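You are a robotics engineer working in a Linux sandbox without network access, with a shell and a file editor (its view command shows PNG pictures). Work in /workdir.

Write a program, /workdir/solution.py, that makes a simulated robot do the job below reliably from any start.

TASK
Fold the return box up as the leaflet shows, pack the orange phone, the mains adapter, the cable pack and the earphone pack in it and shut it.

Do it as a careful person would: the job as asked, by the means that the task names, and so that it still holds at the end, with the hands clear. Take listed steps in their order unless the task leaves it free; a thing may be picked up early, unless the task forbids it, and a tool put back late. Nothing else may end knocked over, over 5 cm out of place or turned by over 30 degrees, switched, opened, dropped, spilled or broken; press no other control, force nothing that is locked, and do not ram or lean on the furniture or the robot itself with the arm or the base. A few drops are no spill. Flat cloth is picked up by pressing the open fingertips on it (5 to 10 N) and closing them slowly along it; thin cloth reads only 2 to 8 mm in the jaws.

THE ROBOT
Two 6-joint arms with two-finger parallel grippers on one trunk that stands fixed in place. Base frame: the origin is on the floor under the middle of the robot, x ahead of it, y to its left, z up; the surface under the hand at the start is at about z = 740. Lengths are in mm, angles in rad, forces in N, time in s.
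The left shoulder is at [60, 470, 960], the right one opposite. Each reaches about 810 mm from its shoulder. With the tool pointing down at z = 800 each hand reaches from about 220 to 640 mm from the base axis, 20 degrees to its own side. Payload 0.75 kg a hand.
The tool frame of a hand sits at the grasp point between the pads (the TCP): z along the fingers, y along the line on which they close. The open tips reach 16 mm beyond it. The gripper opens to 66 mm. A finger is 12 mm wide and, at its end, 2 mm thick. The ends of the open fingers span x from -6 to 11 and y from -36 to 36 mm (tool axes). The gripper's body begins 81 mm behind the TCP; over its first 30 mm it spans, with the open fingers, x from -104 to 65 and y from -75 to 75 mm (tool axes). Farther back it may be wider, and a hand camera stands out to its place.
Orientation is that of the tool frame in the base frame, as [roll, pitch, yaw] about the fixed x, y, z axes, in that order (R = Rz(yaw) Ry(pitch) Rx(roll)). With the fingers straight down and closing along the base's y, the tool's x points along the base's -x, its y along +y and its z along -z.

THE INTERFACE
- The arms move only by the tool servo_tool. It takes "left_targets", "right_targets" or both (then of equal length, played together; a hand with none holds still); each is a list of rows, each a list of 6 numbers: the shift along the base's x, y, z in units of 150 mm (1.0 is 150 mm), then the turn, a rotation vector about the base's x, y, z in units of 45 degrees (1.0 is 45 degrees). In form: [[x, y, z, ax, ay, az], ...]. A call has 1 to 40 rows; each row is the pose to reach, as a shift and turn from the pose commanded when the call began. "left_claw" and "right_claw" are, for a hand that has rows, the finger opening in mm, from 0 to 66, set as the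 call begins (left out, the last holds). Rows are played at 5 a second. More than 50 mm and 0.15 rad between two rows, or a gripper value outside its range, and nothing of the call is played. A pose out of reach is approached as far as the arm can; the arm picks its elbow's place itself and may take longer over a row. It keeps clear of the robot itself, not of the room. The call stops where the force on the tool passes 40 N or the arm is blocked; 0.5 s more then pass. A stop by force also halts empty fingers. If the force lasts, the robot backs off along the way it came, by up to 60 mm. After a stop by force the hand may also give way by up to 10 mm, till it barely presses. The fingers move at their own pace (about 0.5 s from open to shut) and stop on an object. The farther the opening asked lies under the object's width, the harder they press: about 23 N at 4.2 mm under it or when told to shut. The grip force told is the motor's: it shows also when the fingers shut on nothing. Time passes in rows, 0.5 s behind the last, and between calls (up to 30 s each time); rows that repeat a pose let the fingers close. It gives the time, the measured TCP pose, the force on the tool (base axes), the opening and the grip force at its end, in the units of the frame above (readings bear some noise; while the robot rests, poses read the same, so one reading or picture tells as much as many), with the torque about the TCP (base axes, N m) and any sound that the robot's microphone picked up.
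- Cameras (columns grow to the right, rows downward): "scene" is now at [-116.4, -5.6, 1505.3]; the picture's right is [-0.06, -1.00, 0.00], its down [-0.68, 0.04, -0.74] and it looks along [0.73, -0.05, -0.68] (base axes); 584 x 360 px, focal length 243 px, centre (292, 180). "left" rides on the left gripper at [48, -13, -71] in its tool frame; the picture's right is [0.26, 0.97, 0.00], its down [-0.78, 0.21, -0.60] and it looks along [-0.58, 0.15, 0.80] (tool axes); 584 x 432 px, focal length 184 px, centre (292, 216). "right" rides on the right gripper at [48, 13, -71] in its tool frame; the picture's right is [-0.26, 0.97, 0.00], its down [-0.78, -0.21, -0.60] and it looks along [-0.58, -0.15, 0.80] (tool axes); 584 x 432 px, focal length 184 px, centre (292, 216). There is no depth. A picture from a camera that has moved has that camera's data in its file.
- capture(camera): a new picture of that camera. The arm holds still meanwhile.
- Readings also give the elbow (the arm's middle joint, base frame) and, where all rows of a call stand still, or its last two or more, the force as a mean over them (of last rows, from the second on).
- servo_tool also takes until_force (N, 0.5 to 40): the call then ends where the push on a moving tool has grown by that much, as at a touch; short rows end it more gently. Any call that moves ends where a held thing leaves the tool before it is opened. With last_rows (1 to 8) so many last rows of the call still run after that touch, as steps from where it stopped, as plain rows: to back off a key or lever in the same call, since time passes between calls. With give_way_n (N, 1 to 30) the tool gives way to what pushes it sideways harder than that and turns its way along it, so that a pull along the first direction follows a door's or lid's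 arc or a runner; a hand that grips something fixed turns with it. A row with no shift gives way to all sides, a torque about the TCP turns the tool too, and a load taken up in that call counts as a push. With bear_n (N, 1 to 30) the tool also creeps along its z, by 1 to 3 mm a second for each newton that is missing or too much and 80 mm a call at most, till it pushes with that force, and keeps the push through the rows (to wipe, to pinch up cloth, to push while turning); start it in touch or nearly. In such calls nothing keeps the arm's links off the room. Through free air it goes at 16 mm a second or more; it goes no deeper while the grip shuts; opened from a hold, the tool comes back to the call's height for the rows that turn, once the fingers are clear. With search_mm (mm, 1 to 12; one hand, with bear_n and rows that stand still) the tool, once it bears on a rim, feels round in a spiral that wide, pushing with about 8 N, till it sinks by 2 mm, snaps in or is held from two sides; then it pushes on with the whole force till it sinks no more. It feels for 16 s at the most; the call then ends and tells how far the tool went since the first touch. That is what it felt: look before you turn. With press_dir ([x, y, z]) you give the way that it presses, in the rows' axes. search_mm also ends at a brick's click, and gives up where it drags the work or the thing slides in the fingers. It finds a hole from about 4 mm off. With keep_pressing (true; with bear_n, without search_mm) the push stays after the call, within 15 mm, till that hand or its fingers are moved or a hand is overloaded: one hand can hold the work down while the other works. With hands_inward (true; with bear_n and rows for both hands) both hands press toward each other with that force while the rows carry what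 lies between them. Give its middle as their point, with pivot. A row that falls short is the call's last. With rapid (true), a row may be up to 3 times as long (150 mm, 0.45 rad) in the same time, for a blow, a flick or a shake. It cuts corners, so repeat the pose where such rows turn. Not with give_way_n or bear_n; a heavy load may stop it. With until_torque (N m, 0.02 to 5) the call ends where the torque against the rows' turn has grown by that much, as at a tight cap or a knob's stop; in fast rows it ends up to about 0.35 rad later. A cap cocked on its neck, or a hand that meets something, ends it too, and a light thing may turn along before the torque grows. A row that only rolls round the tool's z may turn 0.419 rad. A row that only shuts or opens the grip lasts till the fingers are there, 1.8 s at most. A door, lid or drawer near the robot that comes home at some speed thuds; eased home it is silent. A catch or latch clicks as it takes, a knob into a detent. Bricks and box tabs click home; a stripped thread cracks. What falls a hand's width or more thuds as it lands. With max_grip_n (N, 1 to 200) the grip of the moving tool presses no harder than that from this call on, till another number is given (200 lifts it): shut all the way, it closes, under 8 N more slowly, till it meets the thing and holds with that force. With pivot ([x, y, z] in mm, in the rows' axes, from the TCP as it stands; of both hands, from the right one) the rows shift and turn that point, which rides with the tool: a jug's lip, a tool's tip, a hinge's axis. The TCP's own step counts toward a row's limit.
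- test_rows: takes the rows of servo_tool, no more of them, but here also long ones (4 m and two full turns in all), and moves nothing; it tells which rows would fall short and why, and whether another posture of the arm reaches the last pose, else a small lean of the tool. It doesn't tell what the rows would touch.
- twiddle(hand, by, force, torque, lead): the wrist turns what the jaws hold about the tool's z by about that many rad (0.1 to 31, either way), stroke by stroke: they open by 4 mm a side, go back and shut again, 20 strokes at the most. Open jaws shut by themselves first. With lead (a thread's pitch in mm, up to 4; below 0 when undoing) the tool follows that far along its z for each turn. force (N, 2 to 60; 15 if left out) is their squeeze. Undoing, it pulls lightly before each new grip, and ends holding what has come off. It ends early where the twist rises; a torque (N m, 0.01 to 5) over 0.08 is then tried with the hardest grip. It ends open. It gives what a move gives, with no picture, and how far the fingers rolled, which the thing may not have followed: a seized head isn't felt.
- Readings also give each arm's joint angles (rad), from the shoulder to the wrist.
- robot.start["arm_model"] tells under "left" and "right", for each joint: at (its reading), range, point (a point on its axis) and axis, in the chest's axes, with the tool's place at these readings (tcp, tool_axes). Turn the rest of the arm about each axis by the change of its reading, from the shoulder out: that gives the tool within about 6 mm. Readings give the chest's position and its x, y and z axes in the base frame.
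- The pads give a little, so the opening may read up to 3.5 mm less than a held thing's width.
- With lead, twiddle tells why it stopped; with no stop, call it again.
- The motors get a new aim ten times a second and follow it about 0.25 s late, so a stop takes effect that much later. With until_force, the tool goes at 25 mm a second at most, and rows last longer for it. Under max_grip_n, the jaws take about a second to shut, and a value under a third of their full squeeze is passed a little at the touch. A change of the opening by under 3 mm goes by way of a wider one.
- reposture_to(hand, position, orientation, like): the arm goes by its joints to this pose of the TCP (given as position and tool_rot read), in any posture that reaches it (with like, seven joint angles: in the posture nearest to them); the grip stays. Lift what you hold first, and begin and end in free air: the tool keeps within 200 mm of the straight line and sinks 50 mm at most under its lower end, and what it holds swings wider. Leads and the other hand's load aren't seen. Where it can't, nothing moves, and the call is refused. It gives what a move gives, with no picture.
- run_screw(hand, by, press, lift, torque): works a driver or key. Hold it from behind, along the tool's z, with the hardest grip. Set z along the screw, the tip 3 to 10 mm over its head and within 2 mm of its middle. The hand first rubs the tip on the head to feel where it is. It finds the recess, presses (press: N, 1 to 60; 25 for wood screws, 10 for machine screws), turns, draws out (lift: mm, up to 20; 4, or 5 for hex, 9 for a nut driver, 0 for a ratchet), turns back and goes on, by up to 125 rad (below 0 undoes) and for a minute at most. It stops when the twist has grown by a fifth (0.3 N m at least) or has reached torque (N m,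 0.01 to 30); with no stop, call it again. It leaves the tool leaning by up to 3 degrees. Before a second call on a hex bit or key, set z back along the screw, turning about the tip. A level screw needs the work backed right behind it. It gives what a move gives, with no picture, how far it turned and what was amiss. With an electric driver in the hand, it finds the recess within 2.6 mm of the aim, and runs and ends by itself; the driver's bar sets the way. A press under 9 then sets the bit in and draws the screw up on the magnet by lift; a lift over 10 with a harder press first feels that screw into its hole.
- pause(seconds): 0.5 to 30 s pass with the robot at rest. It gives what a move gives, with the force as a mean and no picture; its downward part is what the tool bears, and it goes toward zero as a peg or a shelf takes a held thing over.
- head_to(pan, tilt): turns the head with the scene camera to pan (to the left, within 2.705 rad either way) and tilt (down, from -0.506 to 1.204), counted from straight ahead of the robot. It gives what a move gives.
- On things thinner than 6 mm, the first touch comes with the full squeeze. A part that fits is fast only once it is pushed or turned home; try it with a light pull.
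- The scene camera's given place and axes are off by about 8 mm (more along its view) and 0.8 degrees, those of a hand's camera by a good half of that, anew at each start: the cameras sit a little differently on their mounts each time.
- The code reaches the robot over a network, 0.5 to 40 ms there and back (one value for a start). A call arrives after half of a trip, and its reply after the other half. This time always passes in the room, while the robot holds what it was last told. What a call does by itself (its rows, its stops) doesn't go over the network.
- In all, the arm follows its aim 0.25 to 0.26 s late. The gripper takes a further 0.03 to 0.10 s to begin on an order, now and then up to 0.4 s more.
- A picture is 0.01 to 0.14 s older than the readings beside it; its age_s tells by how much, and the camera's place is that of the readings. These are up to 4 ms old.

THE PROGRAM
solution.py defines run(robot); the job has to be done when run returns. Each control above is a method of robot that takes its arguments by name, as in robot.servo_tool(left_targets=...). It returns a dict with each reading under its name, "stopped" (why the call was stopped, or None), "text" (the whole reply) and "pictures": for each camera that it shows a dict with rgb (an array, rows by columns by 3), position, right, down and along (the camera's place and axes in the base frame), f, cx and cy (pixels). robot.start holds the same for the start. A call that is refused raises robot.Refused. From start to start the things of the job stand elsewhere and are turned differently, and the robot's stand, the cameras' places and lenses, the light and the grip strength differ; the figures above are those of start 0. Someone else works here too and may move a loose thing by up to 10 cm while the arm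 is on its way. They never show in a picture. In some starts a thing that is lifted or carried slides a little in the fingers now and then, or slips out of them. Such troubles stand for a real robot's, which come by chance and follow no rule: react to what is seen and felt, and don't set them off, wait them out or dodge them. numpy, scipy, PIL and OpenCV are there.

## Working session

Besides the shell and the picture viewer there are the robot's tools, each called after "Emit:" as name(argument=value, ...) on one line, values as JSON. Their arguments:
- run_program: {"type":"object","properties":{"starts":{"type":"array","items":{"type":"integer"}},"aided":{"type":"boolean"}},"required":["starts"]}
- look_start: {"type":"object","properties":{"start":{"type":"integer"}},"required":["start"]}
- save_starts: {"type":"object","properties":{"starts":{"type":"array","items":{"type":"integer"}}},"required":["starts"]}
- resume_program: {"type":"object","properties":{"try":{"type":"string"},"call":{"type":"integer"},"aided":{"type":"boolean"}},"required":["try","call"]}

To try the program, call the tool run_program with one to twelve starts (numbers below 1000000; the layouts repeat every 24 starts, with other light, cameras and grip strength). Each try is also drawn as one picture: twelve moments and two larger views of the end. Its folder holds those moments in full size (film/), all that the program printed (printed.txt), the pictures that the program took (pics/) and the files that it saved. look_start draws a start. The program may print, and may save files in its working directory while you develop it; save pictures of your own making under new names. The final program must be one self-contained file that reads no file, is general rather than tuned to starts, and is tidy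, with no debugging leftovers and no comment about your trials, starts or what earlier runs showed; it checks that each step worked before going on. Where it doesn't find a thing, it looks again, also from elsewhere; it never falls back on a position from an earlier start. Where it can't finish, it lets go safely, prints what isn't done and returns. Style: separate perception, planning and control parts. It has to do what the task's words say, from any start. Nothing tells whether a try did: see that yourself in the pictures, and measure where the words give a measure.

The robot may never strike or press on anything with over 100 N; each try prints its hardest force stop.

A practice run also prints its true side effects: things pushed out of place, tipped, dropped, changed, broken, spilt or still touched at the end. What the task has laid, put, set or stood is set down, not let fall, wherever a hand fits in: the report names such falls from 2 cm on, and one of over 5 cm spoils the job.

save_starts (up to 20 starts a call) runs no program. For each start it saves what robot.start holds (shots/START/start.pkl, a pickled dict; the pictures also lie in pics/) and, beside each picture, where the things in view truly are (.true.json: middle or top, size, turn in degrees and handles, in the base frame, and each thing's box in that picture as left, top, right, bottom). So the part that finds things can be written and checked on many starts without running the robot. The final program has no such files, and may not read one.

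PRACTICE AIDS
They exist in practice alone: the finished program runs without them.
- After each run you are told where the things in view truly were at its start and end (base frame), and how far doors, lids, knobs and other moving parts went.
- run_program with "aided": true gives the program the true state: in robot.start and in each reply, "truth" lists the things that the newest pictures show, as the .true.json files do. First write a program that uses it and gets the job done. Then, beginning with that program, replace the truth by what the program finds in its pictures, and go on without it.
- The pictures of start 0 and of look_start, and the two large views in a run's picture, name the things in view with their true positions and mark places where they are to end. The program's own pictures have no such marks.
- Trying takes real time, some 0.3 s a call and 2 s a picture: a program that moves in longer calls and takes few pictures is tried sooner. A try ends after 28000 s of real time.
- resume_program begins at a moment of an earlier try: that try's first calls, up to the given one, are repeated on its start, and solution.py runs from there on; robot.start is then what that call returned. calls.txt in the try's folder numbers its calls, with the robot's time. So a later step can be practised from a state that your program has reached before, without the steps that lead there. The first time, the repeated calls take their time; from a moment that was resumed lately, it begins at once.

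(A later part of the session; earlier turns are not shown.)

```bash
cd /workdir && cat src/kin.py src/blank.py
```

```text
import numpy as np
from scipy.spatial.transform import Rotation

HANDS = ("left", "right")
UP = np.array([0.0, 0.0, 1.0])


class Trouble(Exception):
    """A move or a look did not go as planned."""


def unit(v):
    v = np.asarray(v, float)
    return v / np.linalg.norm(v)


def skew(v):
    return np.array([[0, -v[2], v[1]], [v[2], 0, -v[0]], [-v[1], v[0], 0]], float)


def rot(vec):
    """Rotation matrix of a rotation vector."""
    angle = float(np.sqrt(vec[0] ** 2 + vec[1] ** 2 + vec[2] ** 2))
    if angle < 1e-12:
        return np.eye(3)
    k = skew(np.asarray(vec, float) / angle)
    return np.eye(3) + np.sin(angle) * k + (1 - np.cos(angle)) * k @ k


def rotvec(matrix):
    return Rotation.from_matrix(matrix).as_rotvec()


def frame(axes=None, origin=(0, 0, 0)):
    out = np.eye(4)
    if axes is not None:
        out[:3, :3] = axes
    out[:3, 3] = origin
    return out


def inverse(pose):
    return frame(pose[:3, :3].T, -pose[:3, :3].T @ pose[:3, 3])


def apply(pose, points):
    return np.asarray(points, float) @ pose[:3, :3].T + pose[:3, 3]


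def turn_about(point, vec):
    axes = rot(vec)
    return frame(axes, np.asarray(point, float) - axes @ point)


def difference(goal, pose):
    """Shift and turn (base axes) that lead from pose to goal."""
    return np.r_[goal[:3, 3] - pose[:3, 3], rotvec(goal[:3, :3] @ pose[:3, :3].T)]


def displaced(pose, step):
    return frame(rot(step[3:]) @ pose[:3, :3], pose[:3, 3] + step[:3])


def raised(pose, height):
    return frame(pose[:3, :3], pose[:3, 3] + height * UP)


def upright(x, y, yaw, z):
    return frame(rot(UP * yaw), [x, y, z])


def heading(vector):
    return float(np.arctan2(vector[1], vector[0]))


def read_pose(reply, hand):
    axes = Rotation.from_euler("xyz", reply[hand + "_tool_rot"]).as_matrix()
    return frame(axes, reply[hand + "_position"])


class Chain:
    """Kinematics of one arm, built from the arm model that the robot tells."""

    def __init__(self, start, hand):
        model = start["arm_model"][hand]
        chest = frame(np.array(start["chest axes"]).T, start["chest position"])
        self.used = [i for i, (lo, hi) in enumerate(model["range"]) if hi > lo]
        self.zero = np.array(model["at"])[self.used]
        self.limits = np.array(model["range"])[self.used]
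        self.points = apply(chest, np.array(model["point"])[self.used])
        self.axes = np.array([unit(chest[:3, :3] @ model["axis"][i]) for i in self.used])
        tool = Rotation.from_matrix(np.array(model["tool_axes"]).T).as_matrix()
        self.tool = chest @ frame(tool, model["tcp"])

    def forward(self, q, links=None):
        """Tool pose and Jacobian (mm and rad for each rad of the joints)."""
        pose, points, axes = np.eye(4), [], []
        for point, axis, angle in zip(self.points, self.axes, q - self.zero):
            points.append(apply(pose, point))
            axes.append(pose[:3, :3] @ axis)
            pose = pose @ turn_about(point, axis * angle)
        pose = pose @ self.tool
        points, axes = np.array(points), np.array(axes)
        if links is not None:
            links.extend([points, axes])
        return pose, np.vstack([np.cross(axes, pose[:3, 3] - points).T, axes.T])

    def solve(self, goal, q):
        """Joint angles for a tool pose, near q, and what is left of the error in mm."""
        q = np.array(q, float)
        scale = np.array([1, 1, 1, 200, 200, 200.0])
        for _ in range(40):
            pose, jac = self.forward(q)
            error = difference(goal, pose) * scale
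            if np.linalg.norm(error) < 0.02:
                break
            jac = jac * scale[:, None]
            step = np.linalg.solve(jac.T @ jac + 20 * np.eye(6), jac.T @ error)
            step *= min(1.0, 0.4 / np.abs(step).max())
            q = np.clip(q + step, self.limits[:, 0], self.limits[:, 1])
        return q, float(np.linalg.norm(error))

    def spare_reach(self, pose):
        """By how many mm the arm is short of being stretched at this tool pose."""
        shoulder, elbow, wrist = self.points[[1, 2, 4]]
        length = np.linalg.norm(elbow - shoulder) + np.linalg.norm(wrist - elbow)
        return length - np.linalg.norm(apply(pose @ inverse(self.tool), wrist) - shoulder)

    def wrist_bend(self, pose):
        """The angle between forearm and tool at this pose; near zero the wrist would spin."""
        shoulder, elbow, wrist = self.points[[1, 2, 4]]
        upper, fore = np.linalg.norm(elbow - shoulder), np.linalg.norm(wrist - elbow)
        span = apply(pose @ inverse(self.tool), wrist) - shoulder
        length = np.linalg.norm(span)
        dip = np.arccos(np.clip((fore ** 2 + length ** 2 - upper ** 2) / (2 * fore * length), -1, 1))
        forearm = rot(unit(np.cross(UP, span)) * dip) @ span / length
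        return float(np.arccos(np.clip(forearm @ pose[:3, 2], -1, 1)))


def block(x, y, z):
    return np.array(np.meshgrid(x, y, z)).reshape(3, -1).T.astype(float)


def hand_parts(opening):
    """Convex parts of a hand in tool axes: the two fingers, the rails, the mount, the camera, the motor."""
    half = opening / 2
    finger = np.vstack([block((-1, 9), (half, half + 2), 16), block((-23, 19), (half + 4, half + 23), -40),
                        block((-32, 30), (half + 6, half + 29), -62), block((-32, 30), (half, half + 29), -81)])
    return [finger, finger * [1, -1, 1], block((-40, 25), (-75, 75), (-111, -81)),
            block((-104, -40), (-30, 30), (-155, -100)), block((25, 66), (-35, 35), (-108, -72)),
            block((-30, 30), (-35, 35), (-200, -111))]
from kin import *

TABLE_Z = 740.0
HALF_CARD = 1.5
CREASE_RATE = 1.85      # N mm for each rad and each mm of crease
CREASE_KEEPS = 0.62     # the part of a held fold that stays
CREASE_PLAY = 15.0      # degrees that a crease bends without taking a set
EX, EY = np.eye(3)[:2]
SIDES = {"near": 1, "far": -1}
ITEMS = {"orange phone": (108.0, 46.0, 16.0), "mains adapter": (50.0, 38.0, 22.0),
         "cable pack": (70.0, 46.0, 20.0), "earphone pack": (62.0, 44.0, 19.0)}


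class Panel:
    """One panel of the blank, in the flat blank's frame: x to the near side, y to the lid."""

    def __init__(self, parent, hinge, outward, outline):
        self.parent = parent
        self.hinge = np.array([*hinge, 0.0])
        self.outward = np.array([*outward, 0.0])
        self.axis = np.cross(self.outward, UP)
        self.outline = np.array(outline, float)
        corners = np.c_[self.outline, np.zeros(len(outline))] - self.hinge
        self.length = float((corners @ self.outward).max())
        self.width = float(np.ptp(corners @ self.axis))


def both_halves(half):
    return half + [(-x, y) for x, y in reversed(half)]


def cut_blank():
    panels = {
        "base": Panel(None, (0, 0), (0, 1), both_halves([(99, -74), (99, 74)])),
        "front wall": Panel("base", (0, -74), (0, -1), both_halves([(100.5, -123), (100.5, -74)])),
        "wall top": Panel("front wall", (0, -123), (0, -1), both_halves([(96.5, -130), (96.5, -123)])),
        "inner wall": Panel("wall top", (0, -130), (0, -1), both_halves([(94, -176.3), (96.5, -130)])),
        "back wall": Panel("base", (0, 74), (0, 1), both_halves([(99, 74), (99, 123)])),
        "lid": Panel("back wall", (0, 123), (0, 1), both_halves([(94.5, 123), (94.5, 261)])),
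        "flap": Panel("lid", (0, 261), (0, 1), both_halves([(89.5, 261), (78.5, 301)])),
    }
    parts = {
        "side": ("base", (99, 0), (1, 0), [(99, -70.75), (148.6, -70.75), (148.6, 70.75), (99, 70.75)]),
        "front ear": ("side", (124, -70.75), (0, -1),
                      [(102.3, -129.7), (136.5, -129.7), (147, -109), (147, -70.75), (102.3, -70.75)]),
        "back ear": ("side", (124, 70.75), (0, 1),
                     [(102.3, 70.75), (147, 70.75), (147, 107.5), (136.5, 126.7), (102.3, 126.7)]),
        "wing": ("lid", (94.5, 192), (1, 0), [(94.5, 129.5), (103, 132), (111, 137.5), (118, 145), (124, 153.5),
                                              (136, 174), (136, 238.5), (94.5, 254)]),
    }
    for side, sign in SIDES.items():
        for name, (parent, hinge, outward, outline) in parts.items():
            flip = np.array([sign, 1])
            parent = f"{side} side" if parent == "side" else parent
            panels[f"{side} {name}"] = Panel(parent, flip * hinge, flip * outward, (flip * np.array(outline))[::sign])
    return panels


PANELS = cut_blank()
FRONT = ["front wall", "wall top", "inner wall"]
CREASES = [name for name, panel in PANELS.items() if panel.parent]
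TABS = (36.0, 73.0)     # the span in x of the inner wall's tabs


def carried_by(name):
    """The panel and all that hang on it."""
    return [name] + [n for child, panel in PANELS.items() if panel.parent == name for n in carried_by(child)]


def folded(angles):
    """For each panel, the frame that takes its flat points to where the angles (degrees) put them."""
    frames = {"base": np.eye(4)}
    for name, panel in PANELS.items():
        if panel.parent:
            turn = panel.axis * np.radians(angles.get(name, 0.0))
            frames[name] = frames[panel.parent] @ turn_about(panel.hinge, turn)
    return frames


def box_corners(place, angles, name):
    outline = PANELS[name].outline
    return apply(place @ folded(angles)[name], np.c_[outline, np.zeros(len(outline))])


def item_corners(name, pose, margin=0.0):
    """An item's frame lies under its middle, with x along its length."""
    length, width, height = np.add(ITEMS[name], [2 * margin, 2 * margin, 0])
    return apply(pose, block((-length / 2, length / 2), (-width / 2, width / 2), (0, height)))


def rest_after(angle):
    """Where a crease comes to rest after it was held at this angle."""
    return CREASE_KEEPS * max(angle - CREASE_PLAY + 4, 0.0)


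def crease_torque(name, angle, rest):
    """N mm that it takes to bring a crease to this angle."""
    bend = np.clip(angle - rest, 0, CREASE_PLAY)
    return CREASE_RATE * PANELS[name].width * np.radians(bend)
```

```bash
cd /workdir && cat src/see.py
```

```text
import cv2
from types import SimpleNamespace
from blank import *

CARD_TINT = 0.5
PLATFORM_X = 220.0      # the robot's own platform hides what lies nearer


def camera_frame(picture):
    axes = Rotation.from_matrix(np.c_[picture["right"], picture["down"], picture["along"]]).as_matrix()
    return frame(axes, picture["position"])


def ramp(values, zero, one):
    return np.clip((values - zero) / (one - zero), 0, 1)


def sample(image, pixels):
    """Interpolated values of an image at pixels of any shape."""
    flat = pixels.reshape(-1, 2).astype(np.float32)
    grid = np.resize(flat, (len(flat) // 1024 + 1, 1024, 2)) if len(flat) else np.zeros((1, 1, 2), np.float32)
    values = cv2.remap(image, grid, None, cv2.INTER_LINEAR, borderMode=cv2.BORDER_REPLICATE)
    return values.reshape(-1, *image.shape[2:])[:len(flat)].reshape(pixels.shape[:-1] + image.shape[2:])


class View:
    """One picture, with maps of its light, its tint against the table's, the card in it and what hides things."""

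    def __init__(self, camera, picture):
        self.camera, self.focal = camera, picture["f"]
        self.middle = np.array([picture["cx"], picture["cy"]]) - 0.5
        self.given = self.pose = camera_frame(picture)
        self.rgb = cv2.GaussianBlur(picture["rgb"].astype(np.float32), (0, 0), 0.7) + 6
        self.light = np.log(self.rgb.mean(2))
        self.tint = np.log(self.rgb[..., :2] / self.rgb[..., 2:])

    def on_table(self):
        """Tint and light at the lit places in the table's plane."""
        pixels, depth = self.project(block(np.arange(280, 680, 8), np.arange(-420, 420, 8), TABLE_Z))
        pixels = pixels[self.shows(pixels, depth)]
        light = sample(self.light, pixels)
        return sample(self.tint, pixels)[light > np.log(75)], light[light > np.log(75)]

    def grey(self):
        """The tint of the table, the least warm of the things that fill much of its plane."""
        tint, _ = self.on_table()
        return np.median(tint[tint[:, 0] < np.percentile(tint[:, 0], 10) + 0.2], axis=0)

    def classify(self, grey, shapes, things):
        self.tint = self.tint - grey.astype(np.float32)
        tint, light = self.on_table()
        self.table_light = np.median(np.r_[light[np.abs(tint).max(1) < 0.06], np.log(130)])
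        red, green = self.tint[..., 0], self.tint[..., 1]
        self.warmth = np.clip(red, 0, CARD_TINT) / CARD_TINT
        self.card = ramp(red, 0.15, 0.35) * ramp(red, 1.25, 1.05) * ramp(np.abs(green - 0.6 * red), 0.26, 0.16)
        robot = np.zeros(red.shape, np.uint8)
        for shape in shapes:
            self.fill(robot, shape)
        self.robot = cv2.dilate(robot, np.ones((7, 7), np.uint8)) > 0
        dark = (self.light < np.log(62)) & (red < 0.3) | (self.light < np.log(26))
        dark = cv2.morphologyEx(dark.astype(np.uint8), cv2.MORPH_OPEN, np.ones((4, 4), np.uint8))
        for thing in things:
            self.fill(dark, thing)
        self.blind = np.maximum(cv2.dilate(dark, np.ones((3, 3), np.uint8)), self.robot).astype(np.float32)
        self.blind[[0, 1, -2, -1]] = self.blind[:, [0, 1, -2, -1]] = 1

    def project(self, points):
        local = (points - self.pose[:3, 3]) @ self.pose[:3, :3]
        return self.focal * local[..., :2] / np.maximum(local[..., 2:], 1.0) + self.middle, local[..., 2]

    def rays(self, pixels):
        """Directions in the base frame, one unit deep."""
        return np.c_[(pixels - self.middle) / self.focal, np.ones(len(pixels))] @ self.pose[:3, :3].T

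    def on_plane(self, pixels, height):
        rays = self.rays(pixels)
        return self.pose[:3, 3] + rays * (height - self.pose[2, 3]) / np.minimum(rays[:, 2:], -1e-6)

    def shows(self, pixels, depth):
        return (depth > 20) & (pixels > 3).all(-1) & (pixels < np.array(self.light.shape[::-1]) - 4).all(-1)

    def fill(self, mask, points):
        """Mark the outline of a convex body."""
        pixels, depth = self.project(points)
        if (depth > 6).sum() > 2:
            hull = cv2.convexHull(np.clip(pixels[depth > 6] * 8, -30000, 30000).round().astype(np.int32))
            cv2.fillConvexPoly(mask, hull, 1, shift=3)


class Outline:
    """Points along all edges of the blank's panels, and how a camera sees them."""

    def __init__(self, step=6.0):
        self.sides = np.tile([0.0, 0.0, 1.0], (len(PANELS), 8, 1))
        rows = []
        for index, panel in enumerate(PANELS.values()):
            for k, (a, b) in enumerate(zip(panel.outline, np.roll(panel.outline, -1, 0))):
                along, count = unit(b - a), int(np.linalg.norm(b - a) / step)
                outward = np.array([along[1], -along[0]])
                self.sides[index, k] = [*outward, outward @ a]
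                rows += [(*(a + (b - a) * (i + 0.5) / count), 0, *outward, 0, index) for i in range(count)]
        rows = np.array(rows)
        at_tabs = (rows[:, 1] < -176) & (np.abs(rows[:, 0]) > TABS[0]) & (np.abs(rows[:, 0]) < TABS[1])
        rows = rows[~at_tabs]
        self.points, self.outward, self.panel = rows[:, :3], rows[:, 3:6], rows[:, 6].astype(int)
        beyond = np.broadcast_to((self.points + 0.3 * self.outward)[:, :2], (len(PANELS), len(rows), 2))
        self.crease = (self.outside(beyond) < 0).any(0)

    def outside(self, flat):
        """How far points (a set for each panel) lie outside of that panel."""
        return (flat @ self.sides[:, :, :2].transpose(0, 2, 1) - self.sides[:, None, :, 2]).max(2)

    def depths(self, frames, eye, rays, margin):
        """The depth at which each ray meets each panel; infinite where it misses."""
        origins = ((eye - frames[:, :3, 3])[:, None] @ frames[:, :3, :3])
        ways = rays @ frames[:, :3, :3]
        depth = -origins[..., 2] / np.where(np.abs(ways[..., 2]) < 1e-9, 1e-9, ways[..., 2])
        inside = self.outside(origins[..., :2] + ways[..., :2] * depth[..., None]) < margin
        return np.where(inside & (depth > 0), depth, np.inf)

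    def seen(self, view, place, angles, names):
        """The named panels' edges that the view shows, either against the room (free) or against card."""
        frames = np.array([place @ f for f in folded(angles).values()])
        chosen = np.isin(self.panel, [i for i, name in enumerate(PANELS) if name in names])
        panel, crease, eye = self.panel[chosen], self.crease[chosen], view.pose[:3, 3]
        axes = frames[panel, :3, :3]
        points = np.einsum("nij,nj->ni", axes, self.points[chosen]) + frames[panel, :3, 3]
        outward = np.einsum("nij,nj->ni", axes, self.outward[chosen])
        facing = axes[:, :, 2] * np.sign(np.sum(axes[:, :, 2] * (eye - points), 1))[:, None]
        across = np.cross(np.cross(facing, outward), points - eye)
        across *= (np.sign(np.sum(across * outward, 1)) / (np.linalg.norm(across, axis=1) + 1e-9))[:, None]
        normal = (across @ view.pose[:3, :3])[:, :2]
        normal /= np.linalg.norm(normal, axis=1)[:, None] + 1e-9
        pixels, depth = view.project(points)
        scale = view.focal / np.maximum(depth, 20)
        hidden = (self.depths(frames, eye, view.rays(pixels), 1.0) < depth - 5).any(0)
        behind = self.depths(frames, eye, view.rays(pixels + normal * np.maximum(2.5, 5 * scale)[:, None]), 0.0)
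        free = np.isinf(behind.min(0))
        ground = frames[behind.argmin(0), :3, 2]
        ground *= np.sign(np.sum(ground * (eye - points), 1))[:, None]
        rim = np.where(crease[:, None], across, facing * np.sign(np.sum(facing * across, 1))[:, None])
        points = points + HALF_CARD * np.where(free[:, None], rim, facing)
        pixels, depth = view.project(points)
        keep = view.shows(pixels, depth) & ~hidden & (free | (np.sum(ground * facing, 1) < 0.9))
        keep &= np.maximum(sample(view.blind, pixels), sample(view.blind, pixels + 2.5 * normal)) < 0.5
        keep &= points[:, 0] > PLATFORM_X + 6
        error = np.hypot(0.4, scale * np.where(free, np.where(crease, 0.9, 0.4), 1.4))
        slope = across * (scale / (np.sum(normal * (across @ view.pose[:3, :3])[:, :2], 1) + 1e-9))[:, None]
        parts = dict(points=points, pixels=pixels, normal=normal, slope=slope, free=free, error=error, panel=panel)
        return SimpleNamespace(**{key: value[keep] for key, value in parts.items()})


def edge_strength(view, edges, shifts):
    """For each edge point and each shift along its normal: how much it looks like its kind of edge, 0 to 1."""
    def read(image, offset):
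        return sample(image, edges.pixels[:, None] + (shifts + offset)[..., None] * edges.normal[:, None])

    inner, outer = read(view.card, -2.0), read(view.card, 2.5)
    against_room = (read(view.warmth, -1.0) - read(view.warmth, 1.0)) * (inner > 0.5) * (outer < 0.5)
    against_card = np.tanh(5 * np.abs(read(view.light, -1.0) - read(view.light, 1.0))) * (inner > 0.5) * (outer > 0.5)
    clear = np.maximum(read(view.blind, -2.0), read(view.blind, 2.5)) < 0.5
    return np.maximum(np.where(edges.free[:, None], against_room, against_card), 0) * clear


def match_edges(view, edges, reach):
    """How far each edge truly lies along its normal, and whether it was found within reach."""
    step = 0.5 if reach.max() < 10 else 1.0
    shifts = np.arange(-reach.max() - step, reach.max() + 1.5 * step, step)
    strength = edge_strength(view, edges, shifts[None])
    peaks = (strength[:, 1:-1] >= strength[:, :-2]) & (strength[:, 1:-1] >= strength[:, 2:])
    weights = np.maximum(1 - 0.6 * (shifts[1:-1] / reach[:, None]) ** 2, 0) * (np.abs(shifts[1:-1]) <= reach[:, None])
    best = (strength[:, 1:-1] * peaks * weights).argmax(1)
    rows = np.arange(len(best))
    before, top, after = (strength[rows, best + k] for k in range(3))
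    between = np.clip(0.5 * (before - after) / np.minimum(before - 2 * top + after, -1e-6), -0.5, 0.5)
    return shifts[best + 1] + step * between, (top * peaks[rows, best] * (weights[rows, best] > 0)) > 0.2


def finger_outline(sign):
    """Points on the rim of an open finger's end as its camera sees it, in tool axes, and the rim's direction."""
    rims = (((9.05, 34.4, 16), (15.6, 46.1, -14), 10), ((8, 33, 16), (0.2, 33, 16), 6),
            ((-0.85, 33, 16), (-10.45, 35.35, -14), 10))
    points = [a + np.subtract(b, a) * t for a, b, count in rims for t in np.linspace(0.1, 0.8, count)]
    ways = [unit(np.subtract(b, a)) for a, b, count in rims for _ in range(count)]
    return np.array(points) * [1, sign, 1], np.array(ways) * [1, sign, 1]


def match_finger(view, tool, sign):
    """Rim points of one finger, their normals in the picture, and how far along those the rim truly lies."""
    points, ways = finger_outline(sign)
    points, ways = apply(tool, points), ways @ tool[:3, :3].T
    pixels = view.project(points)[0]
    normal = (view.project(points + ways)[0] - pixels)[:, ::-1] * [1, -1]
    inward = view.project(apply(tool, [3, 35 * sign, 6]))[0] - pixels
    normal *= (-np.sign(np.sum(normal * inward, 1)) / np.linalg.norm(normal, axis=1))[:, None]
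    moves = block(np.arange(-20, 21), np.arange(-20, 21), 0)[:, None, :2]
    contrast = sample(view.light, pixels + moves + 2 * normal) - sample(view.light, pixels + moves - 2 * normal)
    move = moves[np.tanh(3 * contrast).sum(1).argmax(), 0]
    shifts = np.arange(-3, 3.01, 0.25)
    line = (pixels + move)[:, None] + shifts[:, None] * normal[:, None]
    rise = np.exp(sample(view.light, line + 0.7 * normal[:, None])) - np.exp(sample(view.light, line - 0.7 * normal[:, None]))
    weights = np.maximum(rise - 0.6 * rise.max(1)[:, None], 0) + 1e-9
    clear = rise.max(1) > 15
    return points[clear], normal[clear], (normal @ move + weights @ shifts / weights.sum(1))[clear]


class Tracker:
    """Kalman filter over the arms' joint errors, the cameras' mounts, the box's place and its crease angles."""

    JOINTS = {"left": slice(0, 6), "right": slice(6, 12)}
    MOUNT = {"left": slice(12, 18), "right": slice(18, 24), "scene": slice(24, 30)}
    SHAKE, PLACE, ANGLES = slice(30, 36), slice(36, 39), slice(39, 39 + len(CREASES))
    KNOWN = 6.0

    def __init__(self, start, arms):
        self.arms, self.outline, self.greys, self.mirror = arms, Outline(), {}, 1.0
        self.mounts = {h: inverse(read_pose(start, h)) @ camera_frame(start["pictures"][h]) for h in HANDS}
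        self.finger_fits = {hand: 0 for hand in HANDS}
        hand = [2.7, 2.7, 4.3, 0.006, 0.006, 0.006]
        self.shake = np.array([0.7] * 3 + [0.003] * 3)
        self.state = np.zeros(self.ANGLES.stop)
        self.doubt = np.diag(np.r_[[0.012, 0.015, 0.02, 0.03, 0.03, 0.03] * 2, hand, hand, 1.8 * np.array(hand),
                                   self.shake, 10, 10, 0.05, [0.004] * len(CREASES)] ** 2)

    @property
    def place(self):
        return self.place_at(self.state[self.PLACE])

    @property
    def angles(self):
        return dict(zip(CREASES, np.degrees(self.state[self.ANGLES])))

    def place_at(self, spot):
        """The blank's frame at x, y and a heading of its lid; mirrored so that x is the near side."""
        axes = rot(UP * (spot[2] - np.pi / 2)) @ np.diag([self.mirror, 1, 1])
        return frame(axes, [*spot[:2], TABLE_Z + HALF_CARD])

    def spread(self, name):
        index = self.ANGLES.start + CREASES.index(name)
        return np.degrees(np.sqrt(self.doubt[index, index]))

    def reset(self, part, values, spreads):
        self.state[part] = values
        self.doubt[part, :] = self.doubt[:, part] = 0
        self.doubt[part, part] = np.diag(np.square(spreads))

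    def expect(self, name, angle, spread):
        """A crease was worked and should now stand at about this angle."""
        index = self.ANGLES.start + CREASES.index(name)
        self.reset(slice(index, index + 1), np.radians(angle), np.radians([spread]))

    def loosen(self, shift):
        """The box may have slid by about so many mm, and its creases and the joints' errors may have crept."""
        self.doubt[self.PLACE, self.PLACE] += np.diag(np.square([shift, shift, shift / 170]))
        self.doubt[:12, :12] += np.diag(np.tile([0.0004] * 3 + [0.0012] * 3, 2) ** 2)
        creeping = [angle > 3 and self.spread(name) < 3.5 for name, angle in self.angles.items()]
        self.doubt[self.ANGLES, self.ANGLES] += np.diag(np.radians(1.5) ** 2 * np.array(creeping))

    def moved_to(self, place, shift):
        self.reset(self.PLACE, [*place[:2, 3], np.arctan2(place[1, 1], place[0, 1])], [shift, shift, shift / 170])

    def aim(self, view):
        """Give the view its true pose; return how that pose changes with the state."""
        change, mount, shake = np.zeros((6, len(self.state))), self.state[self.MOUNT[view.camera]], self.state[self.SHAKE]
        pose = view.given
        if view.camera in HANDS:
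            chain, links = self.arms[view.camera].chain, []
            tool = chain.forward(view.joints + self.state[self.JOINTS[view.camera]], links)[0]
            pose = tool @ self.mounts[view.camera]
            change[:, self.JOINTS[view.camera]] = np.vstack([np.cross(links[1], pose[:3, 3] - links[0]).T, links[1].T])
        change[:, self.MOUNT[view.camera]] = np.kron(np.eye(2), pose[:3, :3])
        change[:, self.SHAKE] = np.eye(6)
        view.pose = displaced(pose @ frame(rot(mount[3:]), mount[:3]), shake)
        return change

    def view(self, camera, picture, things=()):
        """Prepare a picture; things are bodies that may hide the box."""
        view = View(camera, picture)
        self.reset(self.SHAKE, 0.0, self.shake * (1 if camera not in HANDS or self.arms[camera].free else 2.5))
        if camera in HANDS:
            arm = self.arms[camera]
            view.joints = arm.chain.solve(view.given @ inverse(self.mounts[camera]), arm.q)[0]
        self.aim(view)
        if camera not in self.greys:
            self.greys[camera] = view.grey()
        shapes = [shape for h in HANDS if h != camera for shape in self.arms[h].shapes()]
        if camera in HANDS:
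            if self.finger_fits[camera] < 4 and self.arms[camera].opening > 65:
                self.fit_fingers(view)
            shapes += [apply(self.tool(view), part) for part in hand_parts(self.arms[camera].opening)[:2]]
        view.classify(self.greys[camera], shapes, things)
        return view

    def tool(self, view):
        """The pose of the tool that carries this view's camera."""
        mount = self.state[self.MOUNT[view.camera]]
        return view.pose @ inverse(self.mounts[view.camera] @ frame(rot(mount[3:]), mount[:3]))

    def fit_fingers(self, view):
        """The open fingertips show how the camera sits on its mount."""
        points, normal, shifts = (np.concatenate(part) for part in zip(*[match_finger(view, self.tool(view), s) for s in (-1, 1)]))
        if len(points) < 48:
            return
        local = apply(inverse(view.pose), points)
        slope = np.c_[normal, -np.sum(normal * local[:, :2], 1) / local[:, 2]] * view.focal / local[:, 2:]
        rows = np.zeros((len(points), len(self.state)))
        rows[:, self.MOUNT[view.camera]] = -np.c_[slope, np.cross(local, slope)]
        gain = self.doubt @ rows.T @ np.linalg.inv(rows @ self.doubt @ rows.T + 1.2 ** 2 * np.eye(len(rows)))
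        if np.std(rows @ gain @ shifts - shifts) < 0.45:
            self.state += gain @ shifts
            if self.finger_fits[view.camera]:
                self.doubt -= gain @ rows @ self.doubt
            self.finger_fits[view.camera] += 1
            self.aim(view)

    def slopes(self, view, edges, change):
        """How far each edge moves along its normal with each part of the state."""
        slope, place = edges.slope, self.place
        rows = -np.c_[slope, np.cross(edges.points - view.pose[:3, 3], slope)] @ change
        rows[:, self.PLACE] = np.c_[slope[:, :2], np.cross(edges.points - place[:3, 3], slope)[:, 2]]
        frames, names = folded(self.angles), np.array(list(PANELS))[edges.panel]
        for index, name in enumerate(CREASES):
            pose, moves = place @ frames[name], np.isin(names, carried_by(name))
            lever = edges.points[moves] - apply(pose, PANELS[name].hinge)
            axis = self.mirror * pose[:3, :3] @ PANELS[name].axis
            rows[moves, self.ANGLES.start + index] = np.cross(lever, slope[moves]) @ axis
        return rows

    def refine(self, view, names):
        """Fit the named panels' edges; return the number of free edge points in sight and the share that fit."""
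        prior, firmness = self.state.copy(), np.linalg.inv(self.doubt)
        doubt, count, share = self.doubt, 0, 0.0
        for shrink in (1.0, 0.6, 0.35, 0.2, 0.1, 0.0):
            change = self.aim(view)
            edges = self.outline.seen(view, self.place, self.angles, names)
            if len(edges.free) < 12:
                break
            rows = self.slopes(view, edges, change)
            unsure = np.minimum(2.5 * np.sqrt(np.sum(rows @ self.doubt * rows, 1)), 30.0) * shrink
            shifts, found = match_edges(view, edges, np.minimum(unsure + 1.5 + 2 * edges.error, 32.0))
            found &= edges.free | (unsure < 5)
            step = np.zeros(len(prior))
            for width in (1.0, 0.5, 0.3, 0.3):
                miss = (rows @ step - shifts) / (2 * edges.error + width * unsure)
                weights = found / (2.2 * edges.error + 0.2 * unsure) ** 2 / (1 + miss ** 2) ** 2
                doubt = np.linalg.inv(rows.T @ (rows * weights[:, None]) + firmness)
                step = doubt @ (rows.T @ (weights * shifts) - firmness @ (self.state - prior))
            self.state += step
            fits = found & (np.abs(rows @ step - shifts) < 0.5 + 2 * edges.error)
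            count, share = edges.free.sum(), (fits & edges.free).sum() / max(edges.free.sum(), 1)
        self.aim(view)
        return SimpleNamespace(doubt=(doubt + doubt.T) / 2, count=count, share=share)

    def support(self, view, angles, names):
        """How well the picture bears out the named panels at these angles."""
        edges = self.outline.seen(view, self.place, angles, names)
        if not len(edges.free):
            return 0.0
        shifts = np.outer(0.4 + edges.error, [-1.4, -0.7, 0, 0.7, 1.4])
        strength = (ramp(edge_strength(view, edges, shifts), 0.1, 0.5) * [0.6, 0.9, 1, 0.9, 0.6]).max(1)
        bare = 1 - sample(view.card, edges.pixels - edges.normal * (1.5 + edges.error)[:, None])
        return float(np.sum(np.where(edges.free, strength - 0.4, 0.7 * strength - 0.3) - 0.6 * bare))

    def search(self, view, name):
        """Try all angles that a crease may have, and take the best one if it stands out."""
        angle, spread = self.angles[name], self.spread(name)
        names = [n for n in carried_by(name) if n == name or self.spread(n) < self.KNOWN]
        step = np.degrees(2.0 / max(PANELS[n].length for n in names))
        tries = np.arange(max(-1.0, angle - 3 * spread), min(170.0, angle + 3 * spread), step)
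        scores = np.array([self.support(view, {**self.angles, name: a}, names) for a in tries])
        scores -= 0.8 * ((tries - angle) / spread) ** 2
        best = scores.argmax()
        rivals = np.r_[scores[np.abs(tries - tries[best]) > 11], -1.0]
        self.note = (name, tries[best], scores[best], rivals.max())  # dev
        if scores[best] > 2.5 and scores[best] > rivals.max() + 2.5:
            self.expect(name, tries[best], 4.0)

    def known_panels(self):
        loose = [n for name in CREASES if self.spread(name) > self.KNOWN for n in carried_by(name)]
        return [name for name in PANELS if name not in loose]

    def update(self, view):
        """Take in a picture. Return whether the box is where the filter has it; None if too little is in sight."""
        before = self.state.copy(), self.doubt.copy()
        if len(self.known_panels()) < len(PANELS):
            self.refine(view, self.known_panels())
            for name in CREASES:
                if self.spread(name) > self.KNOWN and PANELS[name].parent in self.known_panels():
                    self.search(view, name)
            self.state[:self.ANGLES.start] = before[0][:self.ANGLES.start]
        fit = self.refine(view, self.known_panels())
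        self.fit = fit  # dev
        if fit.count < 15 or fit.share < 0.6:
            self.state, self.doubt = before
            self.aim(view)
            return None if fit.count < 15 else False
        self.doubt = fit.doubt
        return True

    def best_spot(self, view, spot, span, turn, step):
        """The place near spot where the box's outline best parts card from the rest, and its score."""
        edges = self.outline.seen(view, self.place_at(spot), self.angles, self.known_panels())
        every = np.flatnonzero(edges.free)[::2]
        out = edges.slope[every] / np.linalg.norm(edges.slope[every], axis=1)[:, None]
        probes = np.r_[edges.points[every] - step * out, edges.points[every] + step * out] - [*spot[:2], 0]
        signs = np.repeat([1.0, -1.0], len(every)) / max(len(every), 1)
        shifts = block(np.arange(-span, span + 1, step), np.arange(-span, span + 1, step), 0) + [*spot[:2], 0]
        card = (view.card - 0.5) * (1 - view.blind)
        best = (-1.0, spot)
        for angle in np.arange(-turn, turn + 1e-3, step / 170):
            scores = sample(card, view.project(shifts[:, None] + probes @ rot(UP * angle).T)[0]) @ signs
            if scores.max() > best[0]:
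                best = (scores.max(), np.r_[shifts[scores.argmax(), :2], spot[2] + angle])
        return best

    def find(self, view, spots, span, turn):
        """Search a scene picture for the box around the given spots; tell whether it was found."""
        rough = [self.best_spot(view, spot, span, turn, 14.0)[1] for spot in spots]
        _, spot = max((self.best_spot(view, spot, 20, 0.12, 5.0) for spot in rough), key=lambda found: found[0])
        before = self.state.copy(), self.doubt.copy()
        self.reset(self.PLACE, spot, [8.0, 8.0, 0.05])
        if self.update(view):
            return True
        self.state, self.doubt = before
        return False

    def find_blank(self, view):
        spots = [np.array([400.0, -60 * side, side * np.pi / 2]) for side in (-1, 1)]
        if not self.find(view, spots, 168, 0.9):
            return False
        self.mirror = -np.sign(np.sin(self.state[self.PLACE][2]))
        return True
```

```bash
cd /workdir && cat src/ctl.py src/hands.py src/eyes.py
```

```text
import re
from kin import *

ROW_UNITS = np.array([150.0] * 3 + [np.pi / 4] * 3)
STIFFNESS = np.array([140.0, 380.0, 320.0, 20.0, 55.0, 15.0])


class Arm:
    """One soft arm: what it reads, what it was told, and how far it trails."""

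    def __init__(self, start, hand):
        self.hand = hand
        self.chain = Chain(start, hand)
        self.offsets = np.zeros(6)
        self.q = self.chain.zero.copy()
        self.read(start)
        self.slip = np.zeros(6)
        self.contact = np.array([4.0, 0.0, 16.0])
        self.trail = np.r_[np.zeros(6), np.ones(6), 2.9, 1.5, 10.0, 10.0]
        self.doubt = np.diag(np.r_[[4.0] * 3, [0.01] * 3, [0.5, 0.2, 0.3, 0.6, 0.6, 0.6], 0.8, 1.5, 15, 15] ** 2)
        self.told = self.command(self.q, self.slip)
        self.goal = self.pose()
        self.push = np.zeros(3)
        self.free = True

    def read(self, reply):
        h = self.hand
        self.q, _ = self.chain.solve(read_pose(reply, h), np.array(reply[h + "_joint angles"])[self.chain.used])
        self.opening = reply[h + "_gripper_width"]
        self.force = np.array(reply[h + "_contact_force"])
        self.grip = reply[h + "_finger_force"]

    def pose(self):
        """Best estimate of where the tool truly is."""
        return self.chain.forward(self.q + self.offsets)[0]

    def recalibrate(self, offsets):
        """Take new joint errors without moving the arm."""
        q = self.chain.solve(self.goal, self.q + self.offsets)[0] - self.offsets
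        self.offsets = offsets.copy()
        self.goal = self.chain.forward(q + offsets)[0]

    def shapes(self):
        """The hand's and the arm's convex parts in the base frame."""
        links = []
        tool, _ = self.chain.forward(self.q + self.offsets, links)
        joints, cube = [*links[0][[1, 2, 4]], apply(tool, [0, 0, -160])], block((-32, 32), (-32, 32), (-32, 32))
        return ([apply(tool, part) for part in hand_parts(self.opening)]
                + [np.vstack([a + cube, b + cube]) for a, b in zip(joints, joints[1:])])

    def compliance(self):
        """How far the tool gives way, in mm for each newton."""
        jac = self.chain.forward(self.q)[1][:3]
        return jac @ np.diag(1e-3 / STIFFNESS) @ jac.T

    def weight_torques(self, q):
        links = []
        tool, jac = self.chain.forward(q, links)
        points, axes = links
        masses = ((0.8, (points[1] + points[2]) / 2, 1), (0.7, (points[2] + points[4]) / 2, 3),
                  (0.2, points[4], 4), (0.75, apply(tool, [-5, 0, -110]), 5))
        torques = np.zeros(6)
        for mass, centre, last in masses:
            torques[:last + 1] -= 9.81e-3 * mass * np.cross(axes, centre - points)[:last + 1, 2]
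        return torques, tool, jac

    def lead_terms(self, q, slip):
        """How the command must lead the joints at q, as a linear map of the trail figures."""
        torques, tool, jac = self.weight_torques(q)
        friction = np.array([3, 6, 3, 4, 5, 4]) + np.array([0, 2, 1.7, 0, 0, 0]) * np.abs(torques)
        joints = np.c_[np.diag(friction * slip), -np.diag(torques)[:, 1:5]] * 1e-3
        return joints, tool, jac

    def command(self, q, slip, push=np.zeros(3)):
        """The pose to tell so that the joints come to q and the tool presses with push."""
        joints, tool, jac = self.lead_terms(q, slip)
        wrench = np.r_[push, np.cross(tool[:3, :3] @ self.contact, push)]
        lead = joints @ self.trail[6:] + jac.T @ wrench * 1e-3 / STIFFNESS
        return displaced(self.chain.forward(q + lead)[0], self.trail[:6])

    def learn(self, moved):
        """Refine the trail figures from a move that ended in free air."""
        joints, _, jac = self.lead_terms(self.q, self.slip)
        terms = np.c_[np.eye(6), jac @ joints]
        error = difference(self.told, self.command(self.q, self.slip))
        band = np.array([3, 16, 9, 4, 5, 4]) * 1e-3
        loose = np.where(np.abs(moved) > 0.02, 0.15, 1.0) * band
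        noise = jac @ np.diag(loose ** 2) @ jac.T + np.diag(np.r_[[0.5] * 3, [0.004] * 3] ** 2)
        self.doubt[:6, :6] += np.diag(np.r_[[0.4] * 3, [0.001] * 3] ** 2)
        gain = self.doubt @ terms.T @ np.linalg.inv(terms @ self.doubt @ terms.T + noise)
        self.trail += gain @ error
        self.doubt -= gain @ terms @ self.doubt

    def settle(self):
        """Take the place where the tool rests as its goal."""
        self.goal = frame(self.goal[:3, :3], self.pose()[:3, 3])

    def lose_track(self):
        """After a stop the arm is told to stay where it is."""
        self.slip = np.zeros(6)
        self.told = self.command(self.q, self.slip)
        self.doubt[:6, :6] += np.diag(np.r_[[3.0] * 3, [0.01] * 3] ** 2)
        self.goal, self.push, self.free = self.pose(), np.zeros(3), False


def line(start, goal, speed=30.0):
    """Poses from start to goal, one for each row, speed in mm a row."""
    step = difference(goal, start)
    count = int(max(np.linalg.norm(step[:3]) / speed, np.linalg.norm(step[3:]) / min(0.11, speed / 100))) + 1
    return [displaced(start, step * (i + 1) / count) for i in range(count)]


class Arms:
    """Plays paths of true tool poses on both arms."""

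    def __init__(self, robot):
        self.robot = robot
        self.arm = {h: Arm(robot.start, h) for h in HANDS}
        self.carrying, self.heard = False, ""

    def __getitem__(self, hand):
        return self.arm[hand]

    def follow(self, paths, claws=None, push=None, touch=(), rest=1, **extras):
        """Play the paths together. Hands in touch, or with a push, end against something."""
        push = push or {}
        count = max([len(p) for p in paths.values()] + [1]) + rest
        commands, moved = {}, {}
        for hand in paths:
            arm = self.arm[hand]
            path = list(paths[hand]) or [arm.goal]
            path += [path[-1]] * (count - len(path))
            pushes = np.atleast_2d(np.array(push.get(hand, np.zeros(3)), float))
            q, slip, commands[hand] = arm.q.copy(), arm.slip.copy(), []
            if not arm.free:
                q = arm.chain.solve(arm.goal, q + arm.offsets)[0] - arm.offsets
            marks = q.copy()
            for i, pose in enumerate(path):
                solved, miss = arm.chain.solve(pose, q + arm.offsets)
                if miss > 1.0:
                    raise Trouble(f"the {hand} hand cannot reach {pose[:3, 3].round()}")
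                change = solved - arm.offsets - q
                marks = np.where(change * slip < 0, q, marks)
                slip = np.clip(slip + change / 0.002, -1, 1)
                q = q + change
                wanted = pushes[min(i, len(pushes) - 1)]
                force = wanted if i else (arm.push + wanted) / 2 if count > 1 else wanted
                commands[hand].append(arm.command(q, slip, force))
            moved[hand] = (q - marks, slip, path[-1], wanted)
        self.play(commands, claws or {}, extras)
        for hand, (travel, slip, goal, wanted) in moved.items():
            arm = self.arm[hand]
            arm.slip, arm.goal, arm.push = slip, goal, wanted
            arm.free = hand not in touch and not wanted.any()
            if arm.free:
                arm.learn(travel)

    def take(self, reply):
        for arm in self.arm.values():
            arm.read(reply)
        self.heard += str(reply.get("heard") or "")

    def wait(self, seconds):
        self.take(self.robot.pause(seconds=seconds))

    def play(self, commands, claws, extras):
        """Send the commanded poses. A stop that only tells of card leaving the fingers is played through."""
        for hand in commands:
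            commands[hand] = [self.arm[hand].told] + commands[hand]
        dense = {hand: [] for hand in commands}
        for i in range(1, len(next(iter(commands.values())))):
            steps = {h: difference(c[i], c[i - 1]) for h, c in commands.items()}
            parts = int(max(max(np.linalg.norm(s[:3]) / 49, np.linalg.norm(s[3:]) / 0.147) for s in steps.values())) + 1
            for hand, step in steps.items():
                dense[hand] += [displaced(commands[hand][i - 1], step * (k + 1) / parts) for k in range(parts)]
        first = 0
        while first < len(next(iter(dense.values()))):
            call, count = dict(extras), 40
            for hand, poses in dense.items():
                turns = [np.linalg.norm(difference(p, self.arm[hand].told)[3:]) for p in poses[first:first + 40]]
                count = min([count] + [i for i, turn in enumerate(turns) if turn > 2.6])
            for hand, poses in dense.items():
                arm, chunk = self.arm[hand], poses[first:first + count]
                call[hand + "_targets"] = [(difference(p, arm.told) / ROW_UNITS).tolist() for p in chunk]
                arm.told = chunk[-1]
                if hand in claws and first == 0:
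                    call[hand + "_claw"] = float(claws[hand])
            reply = self.robot.servo_tool(**call)
            self.take(reply)
            stopped = reply["stopped"]
            if stopped:
                for hand in dense:
                    self.arm[hand].lose_track()
                if "left the tool" in stopped and not self.carrying:
                    row = re.search(r"in row (\d+)", stopped)
                    first += int(row.group(1)) - 1 if row else 0
                    return self.play({h: poses[min(first, len(poses) - 1):] for h, poses in dense.items()}, claws, extras)
                raise Trouble(stopped)
            first += count

    def nudge(self, hand, shifts, claw=None, **extras):
        """Shift the commanded pose as it stands, so that a press on something lasts."""
        arm = self.arm[hand]
        rows = [displaced(arm.told, np.r_[shift, 0, 0, 0][:6]) for shift in shifts]
        self.play({hand: rows}, {} if claw is None else {hand: claw}, extras)
        arm.free = False

    def go(self, goals, speed=30.0, **options):
        self.follow({h: line(self.arm[h].goal, g, speed) for h, g in goals.items()}, **options)

    def touch_down(self, hands, depth=25.0):
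        """Lower the hands in short steps until each rests on something; tell which do."""
        first = {h: self.arm[h].goal[2, 3] for h in hands}
        steps = {h: float(np.clip(3.5 / np.linalg.inv(self.arm[h].compliance())[2, 2], 1.2, 3.0)) for h in hands}
        moving, landed, lags = list(hands), [], {h: [] for h in hands}
        while moving:
            self.follow({h: [raised(self.arm[h].goal, -steps[h])] for h in moving},
                        touch=moving, rest=0)
            for hand in list(moving):
                arm = self.arm[hand]
                lags[hand].append((arm.pose()[2, 3] - arm.goal[2, 3], arm.force[2]))
                lag, force = np.array(lags[hand]).T
                if len(lag) > 2 and lag[-1] - lag[-3] > 1.4 * steps[hand] and force[-1] > 9.5:
                    landed.append(hand)
                if hand in landed or first[hand] - arm.goal[2, 3] > depth:
                    moving.remove(hand)
        for hand in landed:
            self.arm[hand].settle()
        return landed
from ctl import *
from layout import *


class Hands:
    """Plays stances, given in the box's frame, on the two arms."""

    def __init__(self, arms, eyes):
        self.arms, self.eyes, self.box = arms, eyes, eyes.box
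        self.level = {hand: 0.0 for hand in HANDS}
        self.stance = {}
        self.holder, self.press = None, np.zeros(3)

    def pose(self, hand, stance, place=None):
        pose, self.arms[hand].contact = stance.pose(self.box.place if place is None else place, hand)
        return raised(pose, self.level[hand])

    def tip(self, hand):
        """Where the working fingertip is, in the box's frame."""
        arm = self.arms[hand]
        point = np.array([arm.contact[0], np.sign(arm.contact[1]) * arm.opening / 2, arm.contact[2]])
        return apply(inverse(self.box.place) @ arm.pose(), point) - self.level[hand] * UP

    def look(self, hand, shift=3.0):
        if self.eyes.look(hand, shift) is False:
            raise Trouble("the box is not where it was")

    def nudge(self, hand, shifts, claw=None, **options):
        self.arms.nudge(hand, np.array(shifts, float) @ self.box.place[:3, :3].T, claw, **options)

    def set_fingers(self, hand, opening, rows=3, **options):
        self.nudge(hand, np.zeros((rows, 3)), opening, **options)
        self.stance[hand] = self.stance[hand].but(opening=opening)

    def play(self, stances, rest=1, touch=()):
        """One row for each stance. A hand that holds the blank leans against the other's push."""
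        stances = dict(stances)
        if self.holder and self.holder not in stances:
            (rows,), hold = stances.values(), self.stance[self.holder]
            stances[self.holder] = [hold.but(push=self.press - 0.7 * s.push * [1, 1, 0]) for s in rows]
        count = max(len(row) for row in stances.values())
        cuts = [i for i in range(1, count) if any(row[i].opening != row[i - 1].opening for row in stances.values())]
        for first, end in zip([0] + cuts, cuts + [count]):
            part = {h: row[first:end] for h, row in stances.items()}
            paths = {h: [] if h == self.holder else [self.pose(h, s) for s in row] for h, row in part.items()}
            push = {h: [self.box.place[:3, :3] @ s.push for s in row] for h, row in part.items()}
            claws = {h: row[0].opening for h, row in part.items() if row[0].opening != self.stance[h].opening}
            self.stance.update({h: row[-1] for h, row in part.items()})
            self.arms.follow(paths, claws, push, touch, rest if end == count else 0)

    def work(self, hand, stances, group=4):
        """Play stances in touch with the card, with a short halt after every few."""
        for first in range(0, len(stances), group):
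            self.play({hand: stances[first:first + group]}, rest=0, touch=[hand])

    def guide(self, hand, stances, press=14.0, shove=10.0):
        """Play row by row, and lean against whatever keeps the fingertip off its path."""
        arm, axes, extra = self.arms[hand], self.box.place[:3, :3], np.zeros(3)
        for stance in stances:
            self.play({hand: [stance.but(push=stance.push + axes.T @ extra)]}, rest=0, touch=[hand])
            error = apply(arm.goal, arm.contact) - apply(arm.pose(), arm.contact)
            stiffness = np.linalg.inv(arm.compliance())
            if (extra + 0.6 * stiffness @ error)[2] < -press:
                error[2] = 0.0
            extra = np.clip(extra + 0.6 * stiffness @ error, [-shove, -shove, -press], [shove, shove, 4.0])

    def go(self, stances, speed=30.0, **options):
        self.stance.update(stances)
        self.arms.go({h: self.pose(h, s) for h, s in stances.items()}, speed, **options)

    def ease(self):
        """The holding hand lets up by degrees, so that it does not drag the blank."""
        arm, self.holder = self.arms[self.holder], None
        arm.settle()
        self.arms.follow({arm.hand: []}, push={arm.hand: [arm.push * part for part in (0.8, 0.6, 0.45, 0.3, 0.15, 0)]},
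                         touch=[arm.hand], rest=5)

    def rise(self, hands, height):
        """Raise the hands till their lowest fingertips are at least that far over the table."""
        if self.holder in hands:
            self.ease()
        lows = {h: apply(self.arms[h].goal, block(TIP_X, (-WIDE / 2, WIDE / 2), TIP_Z))[:, 2].min() for h in hands}
        goals = {h: raised(self.arms[h].goal, TABLE_Z + height - low) for h, low in lows.items() if low < TABLE_Z + height - 1}
        if goals:
            self.arms.go(goals, 20.0)

    def travel(self, stances, height=85.0, speed=12.0):
        """Up, across and down again to the stances, without their push."""
        self.rise(stances, height)
        overs = {h: self.pose(h, s.but(max(0.0, height - s.tip[2]) * UP)) for h, s in stances.items()}
        self.arms.go(overs, claws={h: s.opening for h, s in stances.items()})
        self.stance.update(stances)
        if any(s.tip[2] < height for s in stances.values()):
            self.go(stances, speed)

    def approach(self, hand, stance, over, height=85.0):
        """Go to so many mm over a stance and look at the box from there."""
        self.travel({hand: stance.but(over * UP)}, height)
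        self.look(hand)

    def land(self, stances, depth=16.0):
        """From just above, bring the fingertips down on what lies at the stances."""
        self.go({h: s.but(7 * UP) for h, s in stances.items()}, 6.0)
        for hand in self.arms.touch_down(list(stances), depth):
            error = self.arms[hand].pose()[2, 3] - self.pose(hand, stances[hand])[2, 3]
            if error + self.level[hand] > 9:
                raise Trouble("a finger came down on something")
            self.level[hand] = float(np.clip(self.level[hand] + error, -4, 4))

    def hold(self, hand, stance, press=23.0):
        """Press the blank down with one hand; the push stays till that hand is moved."""
        self.travel({hand: stance.but(22 * UP)})
        self.land({hand: stance})
        arm, push = self.arms[hand], 0.8 * press
        for _ in range(4):
            self.arms.follow({hand: []}, push={hand: -push * UP}, rest=2)
            lack = press - arm.force[2]
            if abs(lack) < 2.5:
                break
            push = min(push + 1.2 * lack, 2 * press)
        self.holder, self.press, self.stance[hand] = hand, arm.push, stance
        self.box.loosen(4.0)

    def park(self):
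        """Take both hands out of the scene camera's way."""
        if self.holder:
            self.rise([h for h in HANDS if h != self.holder], 100.0)
        self.rise(HANDS, 100.0)
        self.arms.go(PARKING, 45.0, claws={hand: WIDE for hand in HANDS}, max_grip_n=200)
        self.level = {hand: 0.0 for hand in HANDS}

    def withdraw(self):
        """After trouble: let go, draw both hands back along their fingers and park them."""
        self.holder, self.arms.carrying = None, False
        for _ in range(4):
            try:
                for arm in self.arms.arm.values():
                    arm.settle()
                    claws = {arm.hand: min(arm.opening + 10, WIDE)} if arm.grip > 3 and arm.opening > 1.5 else {}
                    self.arms.follow({arm.hand: []}, claws, touch=[arm.hand], rest=2, max_grip_n=200)
                    if arm.goal[2, 3] < TABLE_Z + 150:
                        self.arms.go({arm.hand: arm.goal @ frame(None, (0, 0, -45))}, 10.0)
                return self.park()
            except Trouble as trouble:
                print("While drawing back:", trouble)
from things import *


class Eyes:
    """Takes the pictures, and keeps track of the box, the items and the table."""

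    HEAD_POSES = ((0.0, 0.85), (0.25, 0.9), (-0.25, 0.9), (0.0, 0.7))

    def __init__(self, robot, arms):
        self.robot, self.arms = robot, arms
        self.box = Tracker(robot.start, arms)
        self.items, self.table, self.scene, self.head = {}, None, None, None

    def take(self, camera):
        picture = self.robot.capture(camera=camera)["pictures"][camera]
        return self.box.view(camera, picture, [item_corners(name, pose, 2.0) for name, pose in self.items.items()])

    def follow_box(self, view, shift):
        """Fit the box to a view. True if it fits, False if not, None if too little of it is in sight."""
        for slid in (shift, 12.0):
            self.box.loosen(slid)
            seen = self.box.update(view)
            if seen is not False:
                break
        for hand in HANDS:
            self.arms[hand].recalibrate(self.box.state[self.box.JOINTS[hand]])
        return seen

    def look(self, camera, shift=3.0):
        return self.follow_box(self.take(camera), shift)

    def scenes(self):
        """Views of the whole table, each from another pose of the head."""
        for pan, tilt in self.HEAD_POSES:
            if self.head != (pan, tilt):
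                self.robot.head_to(pan=pan, tilt=tilt)
                self.head = pan, tilt
            self.scene = self.take("scene")
            yield self.scene

    def find_blank(self):
        return any(self.box.find_blank(view) for view in self.scenes())

    def find_box(self, shift):
        """Find the box again after it was worked on or moved."""
        spots = [self.box.state[self.box.PLACE].copy()]
        return any(self.follow_box(view, shift) or self.box.find(view, spots, 140, 1.0) for view in self.scenes())

    def read_table(self):
        self.table = Table(self.scene, box_footprint([self.box.place], self.box.angles, 40.0))

    def floors(self):
        """The heights at which an item may lie, each with its part of the ground grid."""
        base = footprint(box_corners(self.box.place, {}, "base"))
        return (TABLE_Z, self.table.top & ~base), (TABLE_Z + 2 * HALF_CARD, base)

    def search(self, view, name, within=True):
        others = [footprint(item_corners(other, pose)) for other, pose in self.items.items() if other != name]
        for floor, cells in self.floors():
            cells = cells & within & ~np.any(others, 0)
            pose = find_item(view, name, cells, floor) if cells.any() else None
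            if pose is not None:
                self.items[name] = pose
                return True
        return False

    def find_items(self, names):
        """Find the items in the last scene view, or else in new ones; return those that stay unseen."""
        for name in names:
            self.items.pop(name, None)
        missing = [name for name in names if not self.search(self.scene, name)]
        for view in self.scenes() if missing else ():
            self.follow_box(view, 1.0)
            missing = [name for name in missing if not self.search(view, name)]
            if not missing:
                break
        return missing

    def see_item(self, hand, name):
        """Refine an item's pose with a hand's camera, searching farther out if it has been moved."""
        view = self.take(hand)
        self.follow_box(view, 0.5)
        distance = np.linalg.norm(GROUND - self.items[name][:2, 3], axis=2)
        return self.search(view, name, distance < 35) or self.search(view, name, distance < 150)

    def see_held(self, hand, name, pose):
        """Where a level item that should be at pose truly lies in the hand; None if that cannot be seen."""
        self.items[name] = pose
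        view = self.take(hand)
        self.follow_box(view, 1.5)
        return find_item(view, name, np.linalg.norm(GROUND - pose[:2, 3], axis=2) < 30, pose[2, 3])
```

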